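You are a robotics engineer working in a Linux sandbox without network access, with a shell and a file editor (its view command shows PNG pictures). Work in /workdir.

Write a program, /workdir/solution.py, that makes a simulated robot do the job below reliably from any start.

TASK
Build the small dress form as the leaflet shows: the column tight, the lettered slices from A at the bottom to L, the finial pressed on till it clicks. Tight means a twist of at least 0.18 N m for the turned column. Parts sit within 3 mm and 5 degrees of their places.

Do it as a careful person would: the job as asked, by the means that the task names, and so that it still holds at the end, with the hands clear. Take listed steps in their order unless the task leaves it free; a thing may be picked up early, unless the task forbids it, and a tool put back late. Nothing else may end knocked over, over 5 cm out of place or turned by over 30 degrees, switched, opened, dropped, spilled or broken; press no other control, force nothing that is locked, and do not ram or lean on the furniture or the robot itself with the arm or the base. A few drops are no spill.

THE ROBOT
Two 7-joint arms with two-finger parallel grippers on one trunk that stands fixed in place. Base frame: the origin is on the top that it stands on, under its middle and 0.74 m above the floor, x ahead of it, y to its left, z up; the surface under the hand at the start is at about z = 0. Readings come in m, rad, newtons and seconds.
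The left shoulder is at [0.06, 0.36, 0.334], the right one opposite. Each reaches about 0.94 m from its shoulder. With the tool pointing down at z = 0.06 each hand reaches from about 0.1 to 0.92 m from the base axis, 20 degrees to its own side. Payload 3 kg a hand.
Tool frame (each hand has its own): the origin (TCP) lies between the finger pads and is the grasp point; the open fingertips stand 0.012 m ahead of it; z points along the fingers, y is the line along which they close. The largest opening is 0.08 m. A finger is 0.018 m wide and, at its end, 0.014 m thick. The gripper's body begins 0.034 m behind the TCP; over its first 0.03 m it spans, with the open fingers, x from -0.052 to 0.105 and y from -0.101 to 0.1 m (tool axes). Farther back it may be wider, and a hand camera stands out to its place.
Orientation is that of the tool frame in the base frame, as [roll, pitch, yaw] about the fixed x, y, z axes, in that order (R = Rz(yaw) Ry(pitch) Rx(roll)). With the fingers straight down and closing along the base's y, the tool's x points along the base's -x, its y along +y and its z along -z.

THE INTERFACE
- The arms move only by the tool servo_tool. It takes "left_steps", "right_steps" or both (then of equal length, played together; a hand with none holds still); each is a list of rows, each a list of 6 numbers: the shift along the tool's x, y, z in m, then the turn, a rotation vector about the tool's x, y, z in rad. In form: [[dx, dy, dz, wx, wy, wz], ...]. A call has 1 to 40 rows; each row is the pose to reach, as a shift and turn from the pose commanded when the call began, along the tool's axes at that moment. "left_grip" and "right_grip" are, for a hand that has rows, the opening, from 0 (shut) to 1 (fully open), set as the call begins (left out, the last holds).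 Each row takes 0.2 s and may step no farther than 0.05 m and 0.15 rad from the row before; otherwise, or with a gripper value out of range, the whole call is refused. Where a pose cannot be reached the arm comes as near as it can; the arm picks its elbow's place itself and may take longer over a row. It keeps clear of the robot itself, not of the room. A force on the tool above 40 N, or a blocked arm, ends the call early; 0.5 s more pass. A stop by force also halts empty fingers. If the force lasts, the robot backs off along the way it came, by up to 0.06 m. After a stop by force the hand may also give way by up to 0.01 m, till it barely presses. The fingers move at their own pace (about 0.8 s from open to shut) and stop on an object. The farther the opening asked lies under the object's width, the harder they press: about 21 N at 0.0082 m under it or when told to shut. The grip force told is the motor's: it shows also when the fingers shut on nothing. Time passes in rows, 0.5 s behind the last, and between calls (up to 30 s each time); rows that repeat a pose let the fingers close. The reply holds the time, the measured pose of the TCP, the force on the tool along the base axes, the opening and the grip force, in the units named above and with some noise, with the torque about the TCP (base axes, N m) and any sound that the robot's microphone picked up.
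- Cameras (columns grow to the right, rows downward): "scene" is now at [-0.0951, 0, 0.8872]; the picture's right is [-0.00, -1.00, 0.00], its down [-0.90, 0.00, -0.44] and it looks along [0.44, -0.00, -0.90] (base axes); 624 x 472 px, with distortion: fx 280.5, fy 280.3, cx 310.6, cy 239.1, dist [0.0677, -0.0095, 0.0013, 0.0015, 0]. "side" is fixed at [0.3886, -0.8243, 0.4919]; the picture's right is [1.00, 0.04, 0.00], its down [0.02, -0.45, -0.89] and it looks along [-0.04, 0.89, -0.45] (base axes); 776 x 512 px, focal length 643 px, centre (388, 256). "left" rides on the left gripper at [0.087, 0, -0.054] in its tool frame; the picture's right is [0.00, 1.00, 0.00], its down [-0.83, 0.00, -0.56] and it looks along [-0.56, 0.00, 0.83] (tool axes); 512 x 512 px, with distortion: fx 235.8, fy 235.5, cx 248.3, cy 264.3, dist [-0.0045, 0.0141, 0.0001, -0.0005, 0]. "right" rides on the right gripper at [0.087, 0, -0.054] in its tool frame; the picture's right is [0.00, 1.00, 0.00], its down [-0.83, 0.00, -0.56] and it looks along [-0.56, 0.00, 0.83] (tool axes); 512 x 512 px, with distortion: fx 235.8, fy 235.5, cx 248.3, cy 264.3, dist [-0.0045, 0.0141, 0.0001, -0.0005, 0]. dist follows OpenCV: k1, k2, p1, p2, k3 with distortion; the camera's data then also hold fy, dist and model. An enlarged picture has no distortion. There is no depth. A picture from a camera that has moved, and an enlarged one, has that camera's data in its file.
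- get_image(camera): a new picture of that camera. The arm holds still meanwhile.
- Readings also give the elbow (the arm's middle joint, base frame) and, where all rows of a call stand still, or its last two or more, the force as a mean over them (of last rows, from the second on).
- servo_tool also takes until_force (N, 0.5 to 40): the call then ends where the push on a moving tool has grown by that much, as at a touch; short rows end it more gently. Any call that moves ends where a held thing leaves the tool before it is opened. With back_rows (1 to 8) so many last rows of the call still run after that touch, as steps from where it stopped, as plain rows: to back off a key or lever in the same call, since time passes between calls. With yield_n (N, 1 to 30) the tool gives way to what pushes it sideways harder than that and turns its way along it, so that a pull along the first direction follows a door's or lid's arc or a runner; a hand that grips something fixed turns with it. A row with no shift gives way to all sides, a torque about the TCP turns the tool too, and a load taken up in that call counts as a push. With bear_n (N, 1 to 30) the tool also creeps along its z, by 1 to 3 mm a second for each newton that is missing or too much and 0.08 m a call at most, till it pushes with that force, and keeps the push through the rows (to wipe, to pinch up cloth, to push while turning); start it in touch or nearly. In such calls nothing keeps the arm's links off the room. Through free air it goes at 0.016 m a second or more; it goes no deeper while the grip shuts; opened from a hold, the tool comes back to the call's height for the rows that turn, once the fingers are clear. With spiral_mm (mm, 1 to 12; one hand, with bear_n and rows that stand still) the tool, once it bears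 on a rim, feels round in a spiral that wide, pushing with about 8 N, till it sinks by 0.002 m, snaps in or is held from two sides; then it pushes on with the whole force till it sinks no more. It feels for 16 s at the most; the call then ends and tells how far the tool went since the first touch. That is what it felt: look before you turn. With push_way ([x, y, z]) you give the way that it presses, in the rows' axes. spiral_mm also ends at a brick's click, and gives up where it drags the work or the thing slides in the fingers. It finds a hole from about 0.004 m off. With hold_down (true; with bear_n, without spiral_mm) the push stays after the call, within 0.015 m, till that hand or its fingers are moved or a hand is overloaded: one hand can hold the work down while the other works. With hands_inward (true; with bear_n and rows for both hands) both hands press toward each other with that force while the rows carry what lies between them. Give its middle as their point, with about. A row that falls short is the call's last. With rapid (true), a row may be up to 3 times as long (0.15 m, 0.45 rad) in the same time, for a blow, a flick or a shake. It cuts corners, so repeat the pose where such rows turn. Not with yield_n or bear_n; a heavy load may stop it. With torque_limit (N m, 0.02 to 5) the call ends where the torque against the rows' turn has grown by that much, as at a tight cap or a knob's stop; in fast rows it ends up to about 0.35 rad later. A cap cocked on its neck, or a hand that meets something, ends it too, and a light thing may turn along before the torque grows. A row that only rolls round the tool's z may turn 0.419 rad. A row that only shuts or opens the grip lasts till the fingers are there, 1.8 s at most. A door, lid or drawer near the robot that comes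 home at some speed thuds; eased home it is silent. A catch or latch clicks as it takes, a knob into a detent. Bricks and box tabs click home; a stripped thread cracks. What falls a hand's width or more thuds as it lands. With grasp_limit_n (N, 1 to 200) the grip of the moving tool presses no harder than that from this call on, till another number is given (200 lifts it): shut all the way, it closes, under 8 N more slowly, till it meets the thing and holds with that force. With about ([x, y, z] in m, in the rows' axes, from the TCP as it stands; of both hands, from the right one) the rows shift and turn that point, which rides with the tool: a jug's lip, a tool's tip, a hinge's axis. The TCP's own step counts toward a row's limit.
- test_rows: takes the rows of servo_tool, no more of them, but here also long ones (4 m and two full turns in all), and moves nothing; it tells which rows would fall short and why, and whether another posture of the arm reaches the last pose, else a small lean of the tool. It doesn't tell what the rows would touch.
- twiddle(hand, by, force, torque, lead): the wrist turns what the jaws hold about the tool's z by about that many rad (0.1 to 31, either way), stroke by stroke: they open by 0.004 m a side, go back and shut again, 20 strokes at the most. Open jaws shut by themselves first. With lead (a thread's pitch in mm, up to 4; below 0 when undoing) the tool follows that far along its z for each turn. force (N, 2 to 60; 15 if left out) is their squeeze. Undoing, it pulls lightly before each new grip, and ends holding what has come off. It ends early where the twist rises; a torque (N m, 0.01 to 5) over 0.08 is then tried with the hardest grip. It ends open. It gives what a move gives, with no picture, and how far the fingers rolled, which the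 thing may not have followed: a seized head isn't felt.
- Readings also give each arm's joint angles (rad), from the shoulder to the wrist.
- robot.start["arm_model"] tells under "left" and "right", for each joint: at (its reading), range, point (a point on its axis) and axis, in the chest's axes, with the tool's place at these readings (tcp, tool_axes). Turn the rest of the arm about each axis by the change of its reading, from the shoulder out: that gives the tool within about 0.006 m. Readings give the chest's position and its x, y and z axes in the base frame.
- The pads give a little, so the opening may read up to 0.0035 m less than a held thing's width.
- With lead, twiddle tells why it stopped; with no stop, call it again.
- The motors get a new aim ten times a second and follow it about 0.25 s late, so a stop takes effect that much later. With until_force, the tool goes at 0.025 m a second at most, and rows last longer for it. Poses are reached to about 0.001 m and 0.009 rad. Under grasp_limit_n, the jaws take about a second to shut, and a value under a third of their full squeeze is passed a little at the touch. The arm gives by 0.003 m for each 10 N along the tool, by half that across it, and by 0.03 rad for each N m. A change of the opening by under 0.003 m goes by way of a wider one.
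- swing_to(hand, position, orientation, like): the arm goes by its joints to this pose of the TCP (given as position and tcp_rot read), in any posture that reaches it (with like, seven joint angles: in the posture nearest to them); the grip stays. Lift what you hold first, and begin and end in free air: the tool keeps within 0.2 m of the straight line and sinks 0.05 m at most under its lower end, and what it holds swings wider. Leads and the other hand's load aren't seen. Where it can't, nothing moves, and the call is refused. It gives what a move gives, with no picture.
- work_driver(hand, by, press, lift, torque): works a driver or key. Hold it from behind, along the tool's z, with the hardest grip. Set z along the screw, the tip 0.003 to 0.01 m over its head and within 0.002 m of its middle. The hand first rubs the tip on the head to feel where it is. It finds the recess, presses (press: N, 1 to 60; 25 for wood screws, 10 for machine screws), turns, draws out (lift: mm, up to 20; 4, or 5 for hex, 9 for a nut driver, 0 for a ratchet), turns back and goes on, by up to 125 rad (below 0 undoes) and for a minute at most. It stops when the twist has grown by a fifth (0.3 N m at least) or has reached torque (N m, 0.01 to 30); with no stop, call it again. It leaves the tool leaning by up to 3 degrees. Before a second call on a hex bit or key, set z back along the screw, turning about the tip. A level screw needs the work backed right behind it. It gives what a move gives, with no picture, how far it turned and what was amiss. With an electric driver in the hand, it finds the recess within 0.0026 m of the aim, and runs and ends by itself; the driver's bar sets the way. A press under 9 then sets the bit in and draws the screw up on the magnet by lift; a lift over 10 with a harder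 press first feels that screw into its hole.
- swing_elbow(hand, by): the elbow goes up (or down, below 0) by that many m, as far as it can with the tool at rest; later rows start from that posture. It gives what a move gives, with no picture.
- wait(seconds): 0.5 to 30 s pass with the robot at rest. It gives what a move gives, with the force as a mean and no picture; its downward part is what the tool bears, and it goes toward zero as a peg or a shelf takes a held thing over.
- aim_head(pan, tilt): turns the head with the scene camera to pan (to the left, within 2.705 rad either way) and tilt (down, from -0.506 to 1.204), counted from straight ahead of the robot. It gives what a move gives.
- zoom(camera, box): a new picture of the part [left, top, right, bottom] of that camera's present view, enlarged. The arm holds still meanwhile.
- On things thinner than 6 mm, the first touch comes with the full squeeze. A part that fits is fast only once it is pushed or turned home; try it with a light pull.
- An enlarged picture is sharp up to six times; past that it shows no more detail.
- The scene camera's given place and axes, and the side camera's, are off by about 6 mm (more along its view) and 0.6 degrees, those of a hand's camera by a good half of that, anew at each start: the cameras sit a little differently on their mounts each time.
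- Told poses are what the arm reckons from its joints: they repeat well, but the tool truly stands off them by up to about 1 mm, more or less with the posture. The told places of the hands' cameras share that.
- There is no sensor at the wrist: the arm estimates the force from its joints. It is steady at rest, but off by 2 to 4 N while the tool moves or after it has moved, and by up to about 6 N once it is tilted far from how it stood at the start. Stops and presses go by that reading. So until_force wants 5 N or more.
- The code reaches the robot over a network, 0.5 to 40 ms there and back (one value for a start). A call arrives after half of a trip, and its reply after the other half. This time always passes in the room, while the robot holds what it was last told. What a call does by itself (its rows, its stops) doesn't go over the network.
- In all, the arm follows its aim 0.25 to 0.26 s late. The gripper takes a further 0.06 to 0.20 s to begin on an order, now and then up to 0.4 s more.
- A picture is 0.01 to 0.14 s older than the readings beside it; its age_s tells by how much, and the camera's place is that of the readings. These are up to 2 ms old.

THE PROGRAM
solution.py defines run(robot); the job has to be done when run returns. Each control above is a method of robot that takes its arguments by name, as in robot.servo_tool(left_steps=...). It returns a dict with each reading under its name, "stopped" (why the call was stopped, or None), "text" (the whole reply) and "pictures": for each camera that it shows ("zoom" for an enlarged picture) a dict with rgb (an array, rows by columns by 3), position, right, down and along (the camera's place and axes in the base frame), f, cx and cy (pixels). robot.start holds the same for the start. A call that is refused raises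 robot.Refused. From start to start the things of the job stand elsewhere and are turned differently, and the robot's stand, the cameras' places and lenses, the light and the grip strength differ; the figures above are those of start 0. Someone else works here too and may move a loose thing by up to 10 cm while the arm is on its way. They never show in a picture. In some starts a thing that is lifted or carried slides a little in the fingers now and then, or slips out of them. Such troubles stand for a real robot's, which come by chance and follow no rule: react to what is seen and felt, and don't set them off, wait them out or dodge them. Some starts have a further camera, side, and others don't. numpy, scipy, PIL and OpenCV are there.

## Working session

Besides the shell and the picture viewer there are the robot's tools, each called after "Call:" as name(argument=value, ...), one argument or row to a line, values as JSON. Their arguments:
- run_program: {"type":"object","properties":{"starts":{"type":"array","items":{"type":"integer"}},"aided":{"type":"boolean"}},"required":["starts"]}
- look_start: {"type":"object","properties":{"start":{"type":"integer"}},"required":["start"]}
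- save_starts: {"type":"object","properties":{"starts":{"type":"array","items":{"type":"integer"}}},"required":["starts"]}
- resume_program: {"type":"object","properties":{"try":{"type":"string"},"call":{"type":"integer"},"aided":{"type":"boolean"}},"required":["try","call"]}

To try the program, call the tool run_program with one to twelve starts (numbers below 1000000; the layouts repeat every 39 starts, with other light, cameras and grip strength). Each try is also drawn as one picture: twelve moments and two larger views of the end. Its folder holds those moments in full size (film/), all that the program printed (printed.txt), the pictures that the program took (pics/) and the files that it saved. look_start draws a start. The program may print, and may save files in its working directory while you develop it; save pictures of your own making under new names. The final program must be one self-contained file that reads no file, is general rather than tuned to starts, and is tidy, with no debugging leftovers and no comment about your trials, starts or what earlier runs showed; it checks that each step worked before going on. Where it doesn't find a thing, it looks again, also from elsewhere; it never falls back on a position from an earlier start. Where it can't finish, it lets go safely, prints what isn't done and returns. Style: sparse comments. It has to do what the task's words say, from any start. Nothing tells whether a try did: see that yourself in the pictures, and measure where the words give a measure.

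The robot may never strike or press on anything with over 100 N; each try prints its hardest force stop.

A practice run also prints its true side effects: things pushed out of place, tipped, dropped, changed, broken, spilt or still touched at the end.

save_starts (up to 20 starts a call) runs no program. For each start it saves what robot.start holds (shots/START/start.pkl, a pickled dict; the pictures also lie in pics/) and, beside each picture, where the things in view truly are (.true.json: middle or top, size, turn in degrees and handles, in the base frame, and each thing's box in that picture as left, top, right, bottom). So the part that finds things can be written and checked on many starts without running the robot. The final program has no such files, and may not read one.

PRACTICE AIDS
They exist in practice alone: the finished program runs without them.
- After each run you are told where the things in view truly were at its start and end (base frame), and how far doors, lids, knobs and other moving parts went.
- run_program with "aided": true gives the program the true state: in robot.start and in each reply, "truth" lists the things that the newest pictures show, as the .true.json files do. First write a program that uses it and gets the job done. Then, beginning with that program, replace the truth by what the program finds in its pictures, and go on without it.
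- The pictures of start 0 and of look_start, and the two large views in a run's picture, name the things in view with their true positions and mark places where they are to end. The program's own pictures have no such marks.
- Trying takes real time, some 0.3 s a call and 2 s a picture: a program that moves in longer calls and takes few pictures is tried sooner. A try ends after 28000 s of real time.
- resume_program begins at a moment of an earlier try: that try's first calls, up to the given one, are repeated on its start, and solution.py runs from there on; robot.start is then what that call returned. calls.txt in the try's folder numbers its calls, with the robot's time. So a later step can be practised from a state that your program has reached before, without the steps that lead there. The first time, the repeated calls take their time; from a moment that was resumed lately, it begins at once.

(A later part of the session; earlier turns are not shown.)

Call:
run_program(
  starts=[200,201,202,203,204,205,206,207,208,209,210,211],
)

```text
start 200: the program ran to its end; ended at 682 s after 575 calls; force stops 0; side effects: none; picture: runs/036_start200/film.png
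truly, at the start (base frame, m): form foot middle [0.372, -0.043, 0.022], turned -89.0 degrees; column collar middle [0.319, 0.17, 0.005], turned 18.0 degrees; hip plate middle [0.494, -0.043, 0.011], turned 109.0 degrees; form slice middle [0.355, 0.083, 0.01], turned -4.0 degrees; form slice middle [0.255, -0.408, 0.01], turned 140.0 degrees; form slice middle [0.23, 0.179, 0.01], turned -177.0 degrees; form slice middle [0.394, -0.159, 0.01], turned 160.0 degrees; form slice middle [0.573, 0.203, 0.01], turned -79.0 degrees; form slice middle [0.561, -0.328, 0.01], turned 162.0 degrees; form slice middle [0.468, 0.085, 0.01], turned 38.0 degrees; form slice middle [0.103, -0.184, 0.01], turned -123.0 degrees; form slice middle [0.411, 0.19, 0.01], turned -97.0 degrees; form slice middle [0.321, -0.305, 0.01], turned 5.0 degrees; form slice middle [0.161, 0.035, 0.01], turned -110.0 degrees; form slice middle [0.461, -0.267, 0.011], turned 4.0 degrees; form neck middle [0.21, 0.289, 0.019], turned 57.0 degrees
truly, at the end (base frame, m): form foot middle [0.372, -0.044, 0.022], turned -89.0 degrees; column collar middle [0.372, -0.044, 0.027], turned 15.0 degrees; hip plate middle [0.372, -0.045, 0.092], turned 158.0 degrees; form slice middle [0.372, -0.045, 0.106], turned 158.0 degrees; form slice middle [0.372, -0.046, 0.119], turned 157.0 degrees; form slice middle [0.372, -0.046, 0.132], turned 157.0 degrees; form slice middle [0.373, -0.045, 0.145], turned 157.0 degrees; form slice middle [0.374, -0.044, 0.158], turned 158.0 degrees; form slice middle [0.374, -0.043, 0.171], turned 158.0 degrees; form slice middle [0.374, -0.043, 0.184], turned 157.0 degrees; form slice middle [0.375, -0.042, 0.197], turned 157.0 degrees; form slice middle [0.375, -0.039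, 0.21], turned 157.0 degrees; form slice middle [0.374, -0.042, 0.223], turned 157.0 degrees; form slice middle [0.373, -0.044, 0.236], turned 157.0 degrees; form slice middle [0.373, -0.044, 0.25], turned 157.0 degrees; form neck middle [0.373, -0.043, 0.271], turned 105.0 degrees
Trying again: A has moved or fallen.
Trying again: A has moved or fallen.
Trying again: I has moved or fallen.
The dress form is built.

start 201: the program ran to its end; ended at 706 s after 615 calls; force stops 0; side effects: none; picture: runs/036_start201/film.png
truly, at the start (base frame, m): form foot middle [0.354, 0.446, 0.022], turned -95.0 degrees; column collar middle [0.279, 0.3, 0.005], turned 86.0 degrees; hip plate middle [0.49, 0.446, 0.011], turned -76.0 degrees; form slice middle [0.373, 0.576, 0.01], turned -87.0 degrees; form slice middle [0.221, 0.15, 0.01], turned -98.0 degrees; form slice middle [0.184, 0.74, 0.01], turned 1.0 degrees; form slice middle [0.373, 0.276, 0.01], turned -165.0 degrees; form slice middle [0.481, 0.688, 0.01], turned 153.0 degrees; form slice middle [0.521, 0.169, 0.01], turned 48.0 degrees; form slice middle [0.483, 0.601, 0.01], turned 98.0 degrees; form slice middle [0.157, 0.249, 0.01], turned -13.0 degrees; form slice middle [0.318, 0.681, 0.01], turned 19.0 degrees; form slice middle [0.359, 0.166, 0.01], turned -21.0 degrees; form slice middle [0.137, 0.562, 0.01], turned 146.0 degrees; form slice middle [0.463, 0.257, 0.011], turned -114.0 degrees; form neck middle [0.272, 0.871, 0.019], turned -86.0 degrees
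truly, at the end (base frame, m): form foot middle [0.354, 0.446, 0.022], turned -91.0 degrees; column collar middle [0.354, 0.446, 0.027], turned 129.0 degrees; hip plate middle [0.355, 0.446, 0.092], turned -112.0 degrees; form slice middle [0.355, 0.445, 0.106], turned -112.0 degrees; form slice middle [0.356, 0.446, 0.119], turned -112.0 degrees; form slice middle [0.355, 0.446, 0.132], turned -112.0 degrees; form slice middle [0.354, 0.446, 0.145], turned -112.0 degrees; form slice middle [0.353, 0.447, 0.158], turned -112.0 degrees; form slice middle [0.352, 0.447, 0.171], turned -112.0 degrees; form slice middle [0.352, 0.447, 0.184], turned -112.0 degrees; form slice middle [0.352, 0.447, 0.197], turned -112.0 degrees; form slice middle [0.349, 0.448, 0.21], turned -112.0 degrees; form slice middle [0.352, 0.448, 0.223], turned -112.0 degrees; form slice middle [0.354, 0.447, 0.236], turned -112.0 degrees; form slice middle [0.355, 0.446, 0.25], turned -112.0 degrees; form neck middle [0.354, 0.447, 0.271], turned -132.0 degrees
The dress form is built.

start 202: the program ran to its end; ended at 679 s after 565 calls; force stops 0; side effects: none; picture: runs/036_start202/film.png
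truly, at the start (base frame, m): form foot middle [0.356, 0.003, 0.022], turned -80.0 degrees; column collar middle [0.138, 0.031, 0.005], turned 111.0 degrees; hip plate middle [0.489, 0.042, 0.011], turned -77.0 degrees; form slice middle [0.408, 0.165, 0.01], turned -96.0 degrees; form slice middle [0.273, -0.313, 0.01], turned 158.0 degrees; form slice middle [0.059, 0.159, 0.01], turned 54.0 degrees; form slice middle [0.363, -0.134, 0.01], turned -99.0 degrees; form slice middle [0.437, 0.276, 0.01], turned -41.0 degrees; form slice middle [0.474, -0.171, 0.01], turned -163.0 degrees; form slice middle [0.492, 0.157, 0.01], turned -177.0 degrees; form slice middle [0.248, -0.113, 0.01], turned 7.0 degrees; form slice middle [0.387, 0.384, 0.01], turned 168.0 degrees; form slice middle [0.459, -0.266, 0.01], turned 84.0 degrees; form slice middle [0.305, 0.161, 0.01], turned 121.0 degrees; form slice middle [0.506, -0.089, 0.011], turned 105.0 degrees; form neck middle [0.591, 0.328, 0.019], turned -117.0 degrees
truly, at the end (base frame, m): form foot middle [0.355, 0.003, 0.022], turned -69.0 degrees; hip plate middle [0.356, 0.005, 0.092], turned 0.0 degrees; form slice middle [0.356, 0.005, 0.106], turned 0.0 degrees; form slice middle [0.356, 0.006, 0.119], turned 0.0 degrees; form slice middle [0.356, 0.005, 0.132], turned 1.0 degrees; form slice middle [0.356, 0.004, 0.145], turned 0.0 degrees; form slice middle [0.357, 0.003, 0.158], turned 1.0 degrees; form slice middle [0.357, 0.003, 0.171], turned 1.0 degrees; form slice middle [0.357, 0.002, 0.184], turned 1.0 degrees; form slice middle [0.356, 0.001, 0.197], turned 1.0 degrees; form slice middle [0.356, -0.002, 0.21], turned 1.0 degrees; form slice middle [0.356, 0.001, 0.223], turned 1.0 degrees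; form slice middle [0.356, 0.003, 0.236], turned 1.0 degrees; form slice middle [0.357, 0.004, 0.25], turned 1.0 degrees; form neck middle [0.357, 0.002, 0.271], turned -158.0 degrees; neck disc middle [0.357, 0.002, 0.276], turned 21.0 degrees
Trying again: A has moved or fallen.
Trying again: B has moved or fallen.
The dress form is built.

start 203: the program ran to its end; ended at 660 s after 556 calls; force stops 0; side effects: none; picture: runs/036_start203/film.png
truly, at the start (base frame, m): form foot middle [0.372, -0.055, 0.022], turned 83.0 degrees; column collar middle [0.207, 0.024, 0.005], turned 25.0 degrees; hip plate middle [0.491, -0.047, 0.011], turned 72.0 degrees; form slice middle [0.375, 0.067, 0.01], turned -159.0 degrees; form slice middle [0.262, -0.341, 0.01], turned -107.0 degrees; form slice middle [0.123, 0.222, 0.01], turned -10.0 degrees; form slice middle [0.376, -0.174, 0.01], turned -176.0 degrees; form slice middle [0.439, 0.217, 0.01], turned -102.0 degrees; form slice middle [0.491, -0.357, 0.01], turned -77.0 degrees; form slice middle [0.481, 0.061, 0.01], turned -97.0 degrees; form slice middle [0.224, -0.2, 0.01], turned 27.0 degrees; form slice middle [0.353, 0.204, 0.01], turned -95.0 degrees; form slice middle [0.353, -0.269, 0.01], turned 82.0 degrees; form slice middle [0.251, 0.095, 0.01], turned -180.0 degrees; form slice middle [0.491, -0.222, 0.011], turned 36.0 degrees; form neck middle [0.359, 0.318, 0.019], turned -104.0 degrees
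truly, at the end (base frame, m): form foot middle [0.372, -0.055, 0.022], turned 84.0 degrees; column collar middle [0.372, -0.055, 0.027], turned 3.0 degrees; hip plate middle [0.372, -0.054, 0.092], turned 0.0 degrees; form slice middle [0.373, -0.053, 0.106], turned 0.0 degrees; form slice middle [0.373, -0.053, 0.119], turned 0.0 degrees; form slice middle [0.373, -0.054, 0.132], turned 0.0 degrees; form slice middle [0.373, -0.054, 0.145], turned 0.0 degrees; form slice middle [0.373, -0.055, 0.158], turned 0.0 degrees; form slice middle [0.373, -0.056, 0.171], turned 0.0 degrees; form slice middle [0.373, -0.056, 0.184], turned 0.0 degrees; form slice middle [0.373, -0.057, 0.197], turned 0.0 degrees; form slice middle [0.373, -0.06, 0.21], turned 0.0 degrees; form slice middle [0.374, -0.057, 0.223], turned 0.0 degrees; form slice middle [0.374, -0.054, 0.236], turned 0.0 degrees; form slice middle [0.374, -0.053, 0.25], turned 0.0 degrees; form neck middle [0.374, -0.055, 0.271], turned -118.0 degrees
Trying again: I has moved or fallen.
The dress form is built.

start 204: the program ran to its end; ended at 578 s after 499 calls; force stops 0; side effects: none; picture: runs/036_start204/film.png
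truly, at the start (base frame, m): form foot middle [0.357, 0.042, 0.022], turned -94.0 degrees; column collar middle [0.289, 0.207, 0.005], turned -150.0 degrees; hip plate middle [0.484, 0.001, 0.011], turned -90.0 degrees; form slice middle [0.375, 0.172, 0.01], turned -93.0 degrees; form slice middle [0.242, -0.249, 0.01], turned -136.0 degrees; form slice middle [0.257, 0.311, 0.01], turned -118.0 degrees; form slice middle [0.339, -0.108, 0.01], turned -16.0 degrees; form slice middle [0.463, 0.333, 0.01], turned 170.0 degrees; form slice middle [0.559, -0.248, 0.01], turned 76.0 degrees; form slice middle [0.478, 0.158, 0.01], turned 165.0 degrees; form slice middle [0.149, -0.103, 0.01], turned 139.0 degrees; form slice middle [0.356, 0.334, 0.01], turned 115.0 degrees; form slice middle [0.396, -0.252, 0.01], turned -47.0 degrees; form slice middle [0.208, 0.112, 0.01], turned -105.0 degrees; form slice middle [0.483, -0.11, 0.011], turned 63.0 degrees; form neck middle [0.13, 0.143, 0.019], turned -136.0 degrees
truly, at the end (base frame, m): form foot middle [0.358, 0.042, 0.022], turned -92.0 degrees; column collar middle [0.357, 0.042, 0.027], turned -160.0 degrees; hip plate middle [0.357, 0.04, 0.092], turned -179.0 degrees; form slice middle [0.358, 0.04, 0.106], turned -179.0 degrees; form slice middle [0.358, 0.039, 0.119], turned -179.0 degrees; form slice middle [0.358, 0.04, 0.132], turned -180.0 degrees; form slice middle [0.358, 0.041, 0.145], turned -180.0 degrees; form slice middle [0.358, 0.043, 0.158], turned -180.0 degrees; form slice middle [0.359, 0.043, 0.171], turned -180.0 degrees; form slice middle [0.359, 0.043, 0.184], turned -180.0 degrees; form slice middle [0.359, 0.045, 0.197], turned -180.0 degrees; form slice middle [0.359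, 0.047, 0.21], turned -180.0 degrees; form slice middle [0.359, 0.045, 0.223], turned -180.0 degrees; form slice middle [0.359, 0.042, 0.236], turned -180.0 degrees; form slice middle [0.359, 0.041, 0.25], turned 180.0 degrees; form neck middle [0.359, 0.043, 0.271], turned -153.0 degrees
Trying again: it found no way there; nothing moved.
The dress form is built.

start 205: the program ran to its end; ended at 699 s after 570 calls; force stops 0; side effects: none; picture: runs/036_start205/film.png
truly, at the start (base frame, m): form foot middle [0.327, 0.087, 0.022], turned -90.0 degrees; column collar middle [0.168, -0.016, 0.005], turned 12.0 degrees; hip plate middle [0.446, 0.122, 0.011], turned -75.0 degrees; form slice middle [0.354, 0.224, 0.01], turned -101.0 degrees; form slice middle [0.103, -0.117, 0.01], turned -46.0 degrees; form slice middle [0.139, 0.255, 0.01], turned -175.0 degrees; form slice middle [0.338, -0.079, 0.01], turned -84.0 degrees; form slice middle [0.425, 0.364, 0.01], turned -72.0 degrees; form slice middle [0.514, -0.173, 0.01], turned 178.0 degrees; form slice middle [0.434, 0.243, 0.01], turned -94.0 degrees; form slice middle [0.259, -0.062, 0.01], turned 94.0 degrees; form slice middle [0.316, 0.332, 0.01], turned -82.0 degrees; form slice middle [0.296, -0.185, 0.01], turned 29.0 degrees; form slice middle [0.198, 0.097, 0.01], turned 34.0 degrees; form slice middle [0.454, 0.026, 0.011], turned 97.0 degrees; form neck middle [0.202, 0.432, 0.019], turned 63.0 degrees
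truly, at the end (base frame, m): form foot middle [0.327, 0.087, 0.022], turned -89.0 degrees; column collar middle [0.327, 0.086, 0.027], turned 8.0 degrees; hip plate middle [0.328, 0.088, 0.092], turned -22.0 degrees; form slice middle [0.328, 0.088, 0.106], turned -23.0 degrees; form slice middle [0.328, 0.089, 0.119], turned -23.0 degrees; form slice middle [0.328, 0.088, 0.132], turned -23.0 degrees; form slice middle [0.327, 0.087, 0.145], turned -22.0 degrees; form slice middle [0.327, 0.086, 0.158], turned -22.0 degrees; form slice middle [0.327, 0.085, 0.171], turned -22.0 degrees; form slice middle [0.327, 0.084, 0.184], turned -22.0 degrees; form slice middle [0.326, 0.083, 0.197], turned -22.0 degrees; form slice middle [0.325, 0.081, 0.21], turned -23.0 degrees; form slice middle [0.326, 0.083, 0.223], turned -23.0 degrees; form slice middle [0.327, 0.086, 0.236], turned -23.0 degrees; form slice middle [0.328, 0.087, 0.25], turned -23.0 degrees; form neck middle [0.327, 0.086, 0.271], turned 34.0 degrees
Trying again: C has moved or fallen.
The dress form is built.

start 206: the program ran to its end; ended at 616 s after 528 calls; force stops 0; side effects: none; picture: runs/036_start206/film.png
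truly, at the start (base frame, m): form foot middle [0.337, -0.024, 0.022], turned -90.0 degrees; column collar middle [0.232, 0.032, 0.005], turned -11.0 degrees; hip plate middle [0.45, 0.018, 0.011], turned -87.0 degrees; form slice middle [0.324, 0.115, 0.01], turned -45.0 degrees; form slice middle [0.113, -0.239, 0.01], turned -8.0 degrees; form slice middle [0.189, 0.269, 0.01], turned -38.0 degrees; form slice middle [0.346, -0.164, 0.01], turned -89.0 degrees; form slice middle [0.492, 0.324, 0.01], turned 28.0 degrees; form slice middle [0.448, -0.315, 0.01], turned -94.0 degrees; form slice middle [0.439, 0.144, 0.01], turned 71.0 degrees; form slice middle [0.251, -0.226, 0.01], turned 78.0 degrees; form slice middle [0.297, 0.247, 0.01], turned -84.0 degrees; form slice middle [0.354, -0.309, 0.01], turned -134.0 degrees; form slice middle [0.144, 0.066, 0.01], turned 27.0 degrees; form slice middle [0.422, -0.21, 0.011], turned -6.0 degrees; form neck middle [0.395, 0.253, 0.019], turned -51.0 degrees
truly, at the end (base frame, m): form foot middle [0.337, -0.024, 0.022], turned -89.0 degrees; column collar middle [0.337, -0.024, 0.027], turned 7.0 degrees; hip plate middle [0.337, -0.023, 0.092], turned 0.0 degrees; form slice middle [0.337, -0.023, 0.106], turned 0.0 degrees; form slice middle [0.338, -0.023, 0.119], turned 0.0 degrees; form slice middle [0.338, -0.023, 0.132], turned 1.0 degrees; form slice middle [0.338, -0.025, 0.145], turned 1.0 degrees; form slice middle [0.338, -0.026, 0.158], turned 1.0 degrees; form slice middle [0.337, -0.026, 0.171], turned 1.0 degrees; form slice middle [0.337, -0.027, 0.184], turned 1.0 degrees; form slice middle [0.337, -0.027, 0.197], turned 1.0 degrees; form slice middle [0.337, -0.03, 0.21], turned 1.0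 degrees; form slice middle [0.337, -0.027, 0.223], turned 1.0 degrees; form slice middle [0.337, -0.024, 0.236], turned 1.0 degrees; form slice middle [0.337, -0.023, 0.25], turned 1.0 degrees; form neck middle [0.337, -0.024, 0.271], turned -53.0 degrees
The dress form is built.

start 207: the program ran to its end; ended at 600 s after 518 calls; force stops 0; side effects: none; picture: runs/036_start207/film.png
truly, at the start (base frame, m): form foot middle [0.387, -0.094, 0.022], turned 101.0 degrees; column collar middle [0.177, 0.119, 0.005], turned -81.0 degrees; hip plate middle [0.502, -0.067, 0.011], turned -92.0 degrees; form slice middle [0.395, 0.101, 0.01], turned 124.0 degrees; form slice middle [0.249, -0.37, 0.01], turned 41.0 degrees; form slice middle [0.175, 0.213, 0.01], turned 16.0 degrees; form slice middle [0.375, -0.263, 0.01], turned -9.0 degrees; form slice middle [0.633, 0.232, 0.01], turned -141.0 degrees; form slice middle [0.569, -0.392, 0.01], turned 90.0 degrees; form slice middle [0.492, 0.048, 0.01], turned -69.0 degrees; form slice middle [0.187, -0.206, 0.01], turned -8.0 degrees; form slice middle [0.287, 0.241, 0.01], turned 9.0 degrees; form slice middle [0.388, -0.364, 0.01], turned 162.0 degrees; form slice middle [0.226, -0.026, 0.01], turned -95.0 degrees; form slice middle [0.483, -0.296, 0.011], turned 71.0 degrees; form neck middle [0.449, 0.293, 0.019], turned 100.0 degrees
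truly, at the end (base frame, m): form foot middle [0.387, -0.094, 0.022], turned 103.0 degrees; column collar middle [0.388, -0.094, 0.027], turned -127.0 degrees; hip plate middle [0.388, -0.095, 0.092], turned -157.0 degrees; form slice middle [0.388, -0.095, 0.106], turned -157.0 degrees; form slice middle [0.388, -0.096, 0.119], turned -157.0 degrees; form slice middle [0.388, -0.095, 0.132], turned -157.0 degrees; form slice middle [0.388, -0.094, 0.145], turned -157.0 degrees; form slice middle [0.388, -0.093, 0.158], turned -157.0 degrees; form slice middle [0.388, -0.092, 0.171], turned -157.0 degrees; form slice middle [0.387, -0.092, 0.184], turned -157.0 degrees; form slice middle [0.387, -0.091, 0.197], turned -157.0 degrees; form slice middle [0.385, -0.088, 0.21], turned -157.0 degrees; form slice middle [0.386, -0.09, 0.223], turned -157.0 degrees; form slice middle [0.388, -0.093, 0.236], turned -157.0 degrees; form slice middle [0.388, -0.094, 0.25], turned -158.0 degrees; form neck middle [0.388, -0.093, 0.271], turned 87.0 degrees
The dress form is built.

start 208: the program ran to its end; ended at 731 s after 619 calls; force stops 0; side effects: none; picture: runs/036_start208/film.png
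truly, at the start (base frame, m): form foot middle [0.372, -0.056, 0.022], turned -85.0 degrees; column collar middle [0.123, 0.079, 0.005], turned 77.0 degrees; hip plate middle [0.482, 0.023, 0.011], turned 95.0 degrees; form slice middle [0.376, 0.074, 0.01], turned -88.0 degrees; form slice middle [0.186, -0.288, 0.01], turned 163.0 degrees; form slice middle [0.299, 0.217, 0.01], turned -58.0 degrees; form slice middle [0.375, -0.158, 0.01], turned -179.0 degrees; form slice middle [0.541, 0.258, 0.01], turned -164.0 degrees; form slice middle [0.445, -0.28, 0.01], turned -73.0 degrees; form slice middle [0.395, 0.202, 0.01], turned 116.0 degrees; form slice middle [0.196, -0.11, 0.01], turned 102.0 degrees; form slice middle [0.403, 0.329, 0.01], turned 152.0 degrees; form slice middle [0.308, -0.244, 0.01], turned -80.0 degrees; form slice middle [0.224, 0.1, 0.01], turned 7.0 degrees; form slice middle [0.484, -0.108, 0.011], turned 97.0 degrees; form neck middle [0.189, 0.0, 0.019], turned 114.0 degrees
truly, at the end (base frame, m): form foot middle [0.373, -0.057, 0.022], turned -83.0 degrees; column collar middle [0.372, -0.057, 0.027], turned 65.0 degrees; hip plate middle [0.373, -0.059, 0.092], turned -179.0 degrees; form slice middle [0.373, -0.059, 0.106], turned -179.0 degrees; form slice middle [0.373, -0.059, 0.119], turned -179.0 degrees; form slice middle [0.373, -0.058, 0.132], turned -180.0 degrees; form slice middle [0.373, -0.057, 0.145], turned -180.0 degrees; form slice middle [0.374, -0.056, 0.158], turned -180.0 degrees; form slice middle [0.374, -0.055, 0.171], turned -180.0 degrees; form slice middle [0.374, -0.054, 0.184], turned -180.0 degrees; form slice middle [0.374, -0.054, 0.197], turned -180.0 degrees; form slice middle [0.374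, -0.052, 0.21], turned -180.0 degrees; form slice middle [0.374, -0.054, 0.223], turned -180.0 degrees; form slice middle [0.374, -0.057, 0.236], turned -180.0 degrees; form slice middle [0.374, -0.058, 0.25], turned -180.0 degrees; form neck middle [0.375, -0.057, 0.271], turned 90.0 degrees
Trying again: it found no way there; nothing moved.
Trying again: it found no way there; nothing moved.
Trying again: it found no way there; nothing moved.
Trying again: it found no way there; nothing moved.
Trying again: it found no way there; nothing moved.
Trying again: it found no way there; nothing moved.
Trying again: C has moved or fallen.
Trying again: E has moved or fallen.
Trying again: F has moved or fallen.
The dress form is built.

start 209: the program ran to its end; ended at 723 s after 580 calls; force stops 0; side effects: none; picture: runs/036_start209/film.png
truly, at the start (base frame, m): form foot middle [0.348, 0.014, 0.022], turned -97.0 degrees; column collar middle [0.103, 0.164, 0.005], turned -105.0 degrees; hip plate middle [0.478, -0.006, 0.011], turned -93.0 degrees; form slice middle [0.321, 0.142, 0.01], turned 85.0 degrees; form slice middle [0.313, -0.254, 0.01], turned -71.0 degrees; form slice middle [0.246, 0.383, 0.01], turned -155.0 degrees; form slice middle [0.387, -0.108, 0.01], turned -23.0 degrees; form slice middle [0.452, 0.242, 0.01], turned -3.0 degrees; form slice middle [0.532, -0.304, 0.01], turned -54.0 degrees; form slice middle [0.468, 0.132, 0.01], turned -22.0 degrees; form slice middle [0.174, -0.146, 0.01], turned -106.0 degrees; form slice middle [0.35, 0.274, 0.01], turned -92.0 degrees; form slice middle [0.426, -0.267, 0.01], turned 168.0 degrees; form slice middle [0.202, 0.078, 0.01], turned 158.0 degrees;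 form slice middle [0.474, -0.149, 0.011], turned -109.0 degrees; form neck middle [0.09, 0.221, 0.019], turned -48.0 degrees
truly, at the end (base frame, m): form foot middle [0.32, 0.021, 0.022], turned -96.0 degrees; column collar middle [0.32, 0.021, 0.027], turned 146.0 degrees; hip plate middle [0.32, 0.022, 0.092], turned -23.0 degrees; form slice middle [0.32, 0.022, 0.106], turned -23.0 degrees; form slice middle [0.32, 0.023, 0.119], turned -23.0 degrees; form slice middle [0.32, 0.022, 0.132], turned -23.0 degrees; form slice middle [0.32, 0.021, 0.145], turned -22.0 degrees; form slice middle [0.32, 0.02, 0.158], turned -22.0 degrees; form slice middle [0.32, 0.02, 0.171], turned -22.0 degrees; form slice middle [0.32, 0.019, 0.184], turned -22.0 degrees; form slice middle [0.319, 0.018, 0.197], turned -22.0 degrees; form slice middle [0.318, 0.016, 0.21], turned -22.0 degrees; form slice middle [0.319, 0.019, 0.223], turned -22.0 degrees; form slice middle [0.32, 0.021, 0.236], turned -22.0 degrees; form slice middle [0.32, 0.022, 0.25], turned -22.0 degrees; form neck middle [0.319, 0.021, 0.271], turned -16.0 degrees
Trying again: foot is not seen where it was put.
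Trying again: it found no way there; nothing moved.
Trying again: L has moved or fallen.
The dress form is built.

start 210: the program ran to its end; ended at 674 s after 558 calls; force stops 0; side effects: none; picture: runs/036_start210/film.png
truly, at the start (base frame, m): form foot middle [0.391, 0.04, 0.022], turned -91.0 degrees; column collar middle [0.251, 0.396, 0.005], turned 145.0 degrees; hip plate middle [0.497, 0.037, 0.011], turned -90.0 degrees; form slice middle [0.385, 0.186, 0.01], turned -3.0 degrees; form slice middle [0.11, -0.164, 0.01], turned -18.0 degrees; form slice middle [0.269, 0.249, 0.01], turned -108.0 degrees; form slice middle [0.317, -0.094, 0.01], turned -56.0 degrees; form slice middle [0.475, 0.289, 0.01], turned -1.0 degrees; form slice middle [0.409, -0.139, 0.01], turned 83.0 degrees; form slice middle [0.474, 0.154, 0.01], turned -106.0 degrees; form slice middle [0.208, -0.15, 0.01], turned 94.0 degrees; form slice middle [0.356, 0.375, 0.01], turned -11.0 degrees; form slice middle [0.329, -0.25, 0.01], turned -136.0 degrees; form slice middle [0.224, 0.051, 0.01], turned -25.0 degrees; form slice middle [0.487, -0.16, 0.011], turned 91.0 degrees; form neck middle [0.163, 0.276, 0.019], turned 126.0 degrees
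truly, at the end (base frame, m): form foot middle [0.391, 0.04, 0.022], turned -91.0 degrees; column collar middle [0.391, 0.039, 0.027], turned -135.0 degrees; hip plate middle [0.391, 0.038, 0.092], turned 180.0 degrees; form slice middle [0.391, 0.038, 0.106], turned 180.0 degrees; form slice middle [0.391, 0.037, 0.119], turned 180.0 degrees; form slice middle [0.391, 0.038, 0.132], turned 179.0 degrees; form slice middle [0.391, 0.039, 0.145], turned 179.0 degrees; form slice middle [0.391, 0.04, 0.158], turned 179.0 degrees; form slice middle [0.391, 0.041, 0.171], turned 180.0 degrees; form slice middle [0.391, 0.041, 0.184], turned 180.0 degrees; form slice middle [0.391, 0.043, 0.197], turned 180.0 degrees; form slice middle [0.391, 0.045, 0.21], turned 180.0 degrees; form slice middle [0.391, 0.042, 0.223], turned -180.0 degrees; form slice middle [0.392, 0.039, 0.236], turned -180.0 degrees; form slice middle [0.392, 0.038, 0.25], turned -180.0 degrees; form neck middle [0.392, 0.039, 0.271], turned 120.0 degrees
Trying again: it found no way there; nothing moved.
The dress form is built.

start 211: the program ran to its end; ended at 612 s after 512 calls; force stops 0; side effects: none; picture: runs/036_start211/film.png
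truly, at the start (base frame, m): form foot middle [0.348, -0.1, 0.022], turned -88.0 degrees; column collar middle [0.201, -0.08, 0.005], turned -177.0 degrees; hip plate middle [0.478, -0.16, 0.011], turned -104.0 degrees; form slice middle [0.373, 0.029, 0.01], turned -34.0 degrees; form slice middle [0.282, -0.497, 0.01], turned 121.0 degrees; form slice middle [0.171, 0.111, 0.01], turned 161.0 degrees; form slice middle [0.389, -0.222, 0.01], turned -95.0 degrees; form slice middle [0.439, 0.141, 0.01], turned -76.0 degrees; form slice middle [0.547, -0.433, 0.01], turned 93.0 degrees; form slice middle [0.467, 0.005, 0.01], turned -80.0 degrees; form slice middle [0.268, -0.258, 0.01], turned 127.0 degrees; form slice middle [0.336, 0.16, 0.01], turned -4.0 degrees; form slice middle [0.339, -0.362, 0.01], turned -98.0 degrees; form slice middle [0.148, -0.015, 0.01], turned -17.0 degrees; form slice middle [0.417, -0.327, 0.011], turned -57.0 degrees; form neck middle [0.612, 0.139, 0.019], turned -19.0 degrees
truly, at the end (base frame, m): form foot middle [0.348, -0.1, 0.022], turned -84.0 degrees; column collar middle [0.348, -0.1, 0.027], turned 169.0 degrees; hip plate middle [0.348, -0.099, 0.092], turned 0.0 degrees; form slice middle [0.348, -0.098, 0.106], turned 0.0 degrees; form slice middle [0.348, -0.097, 0.119], turned 0.0 degrees; form slice middle [0.349, -0.098, 0.132], turned 0.0 degrees; form slice middle [0.348, -0.099, 0.145], turned 0.0 degrees; form slice middle [0.349, -0.1, 0.158], turned 0.0 degrees; form slice middle [0.349, -0.101, 0.171], turned 0.0 degrees; form slice middle [0.349, -0.102, 0.184], turned 0.0 degrees; form slice middle [0.349, -0.103, 0.197], turned 0.0 degrees; form slice middle [0.349, -0.105, 0.21], turned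 0.0 degrees; form slice middle [0.349, -0.102, 0.223], turned 0.0 degrees; form slice middle [0.349, -0.099, 0.236], turned 0.0 degrees; form slice middle [0.349, -0.099, 0.25], turned 0.0 degrees; form neck middle [0.349, -0.1, 0.271], turned 4.0 degrees
The dress form is built.
```

```bash
cd /workdir && ls runs/036_start202; grep -n "torque_limit" runs/036_start202/calls.txt | cut -c1-250 | tail -5; grep -n -i "refus\|no way" runs/036_start208/calls.txt | cut -c1-330
```

```text
calls.txt
film
film.png
pics
printed.txt
solution.py
```

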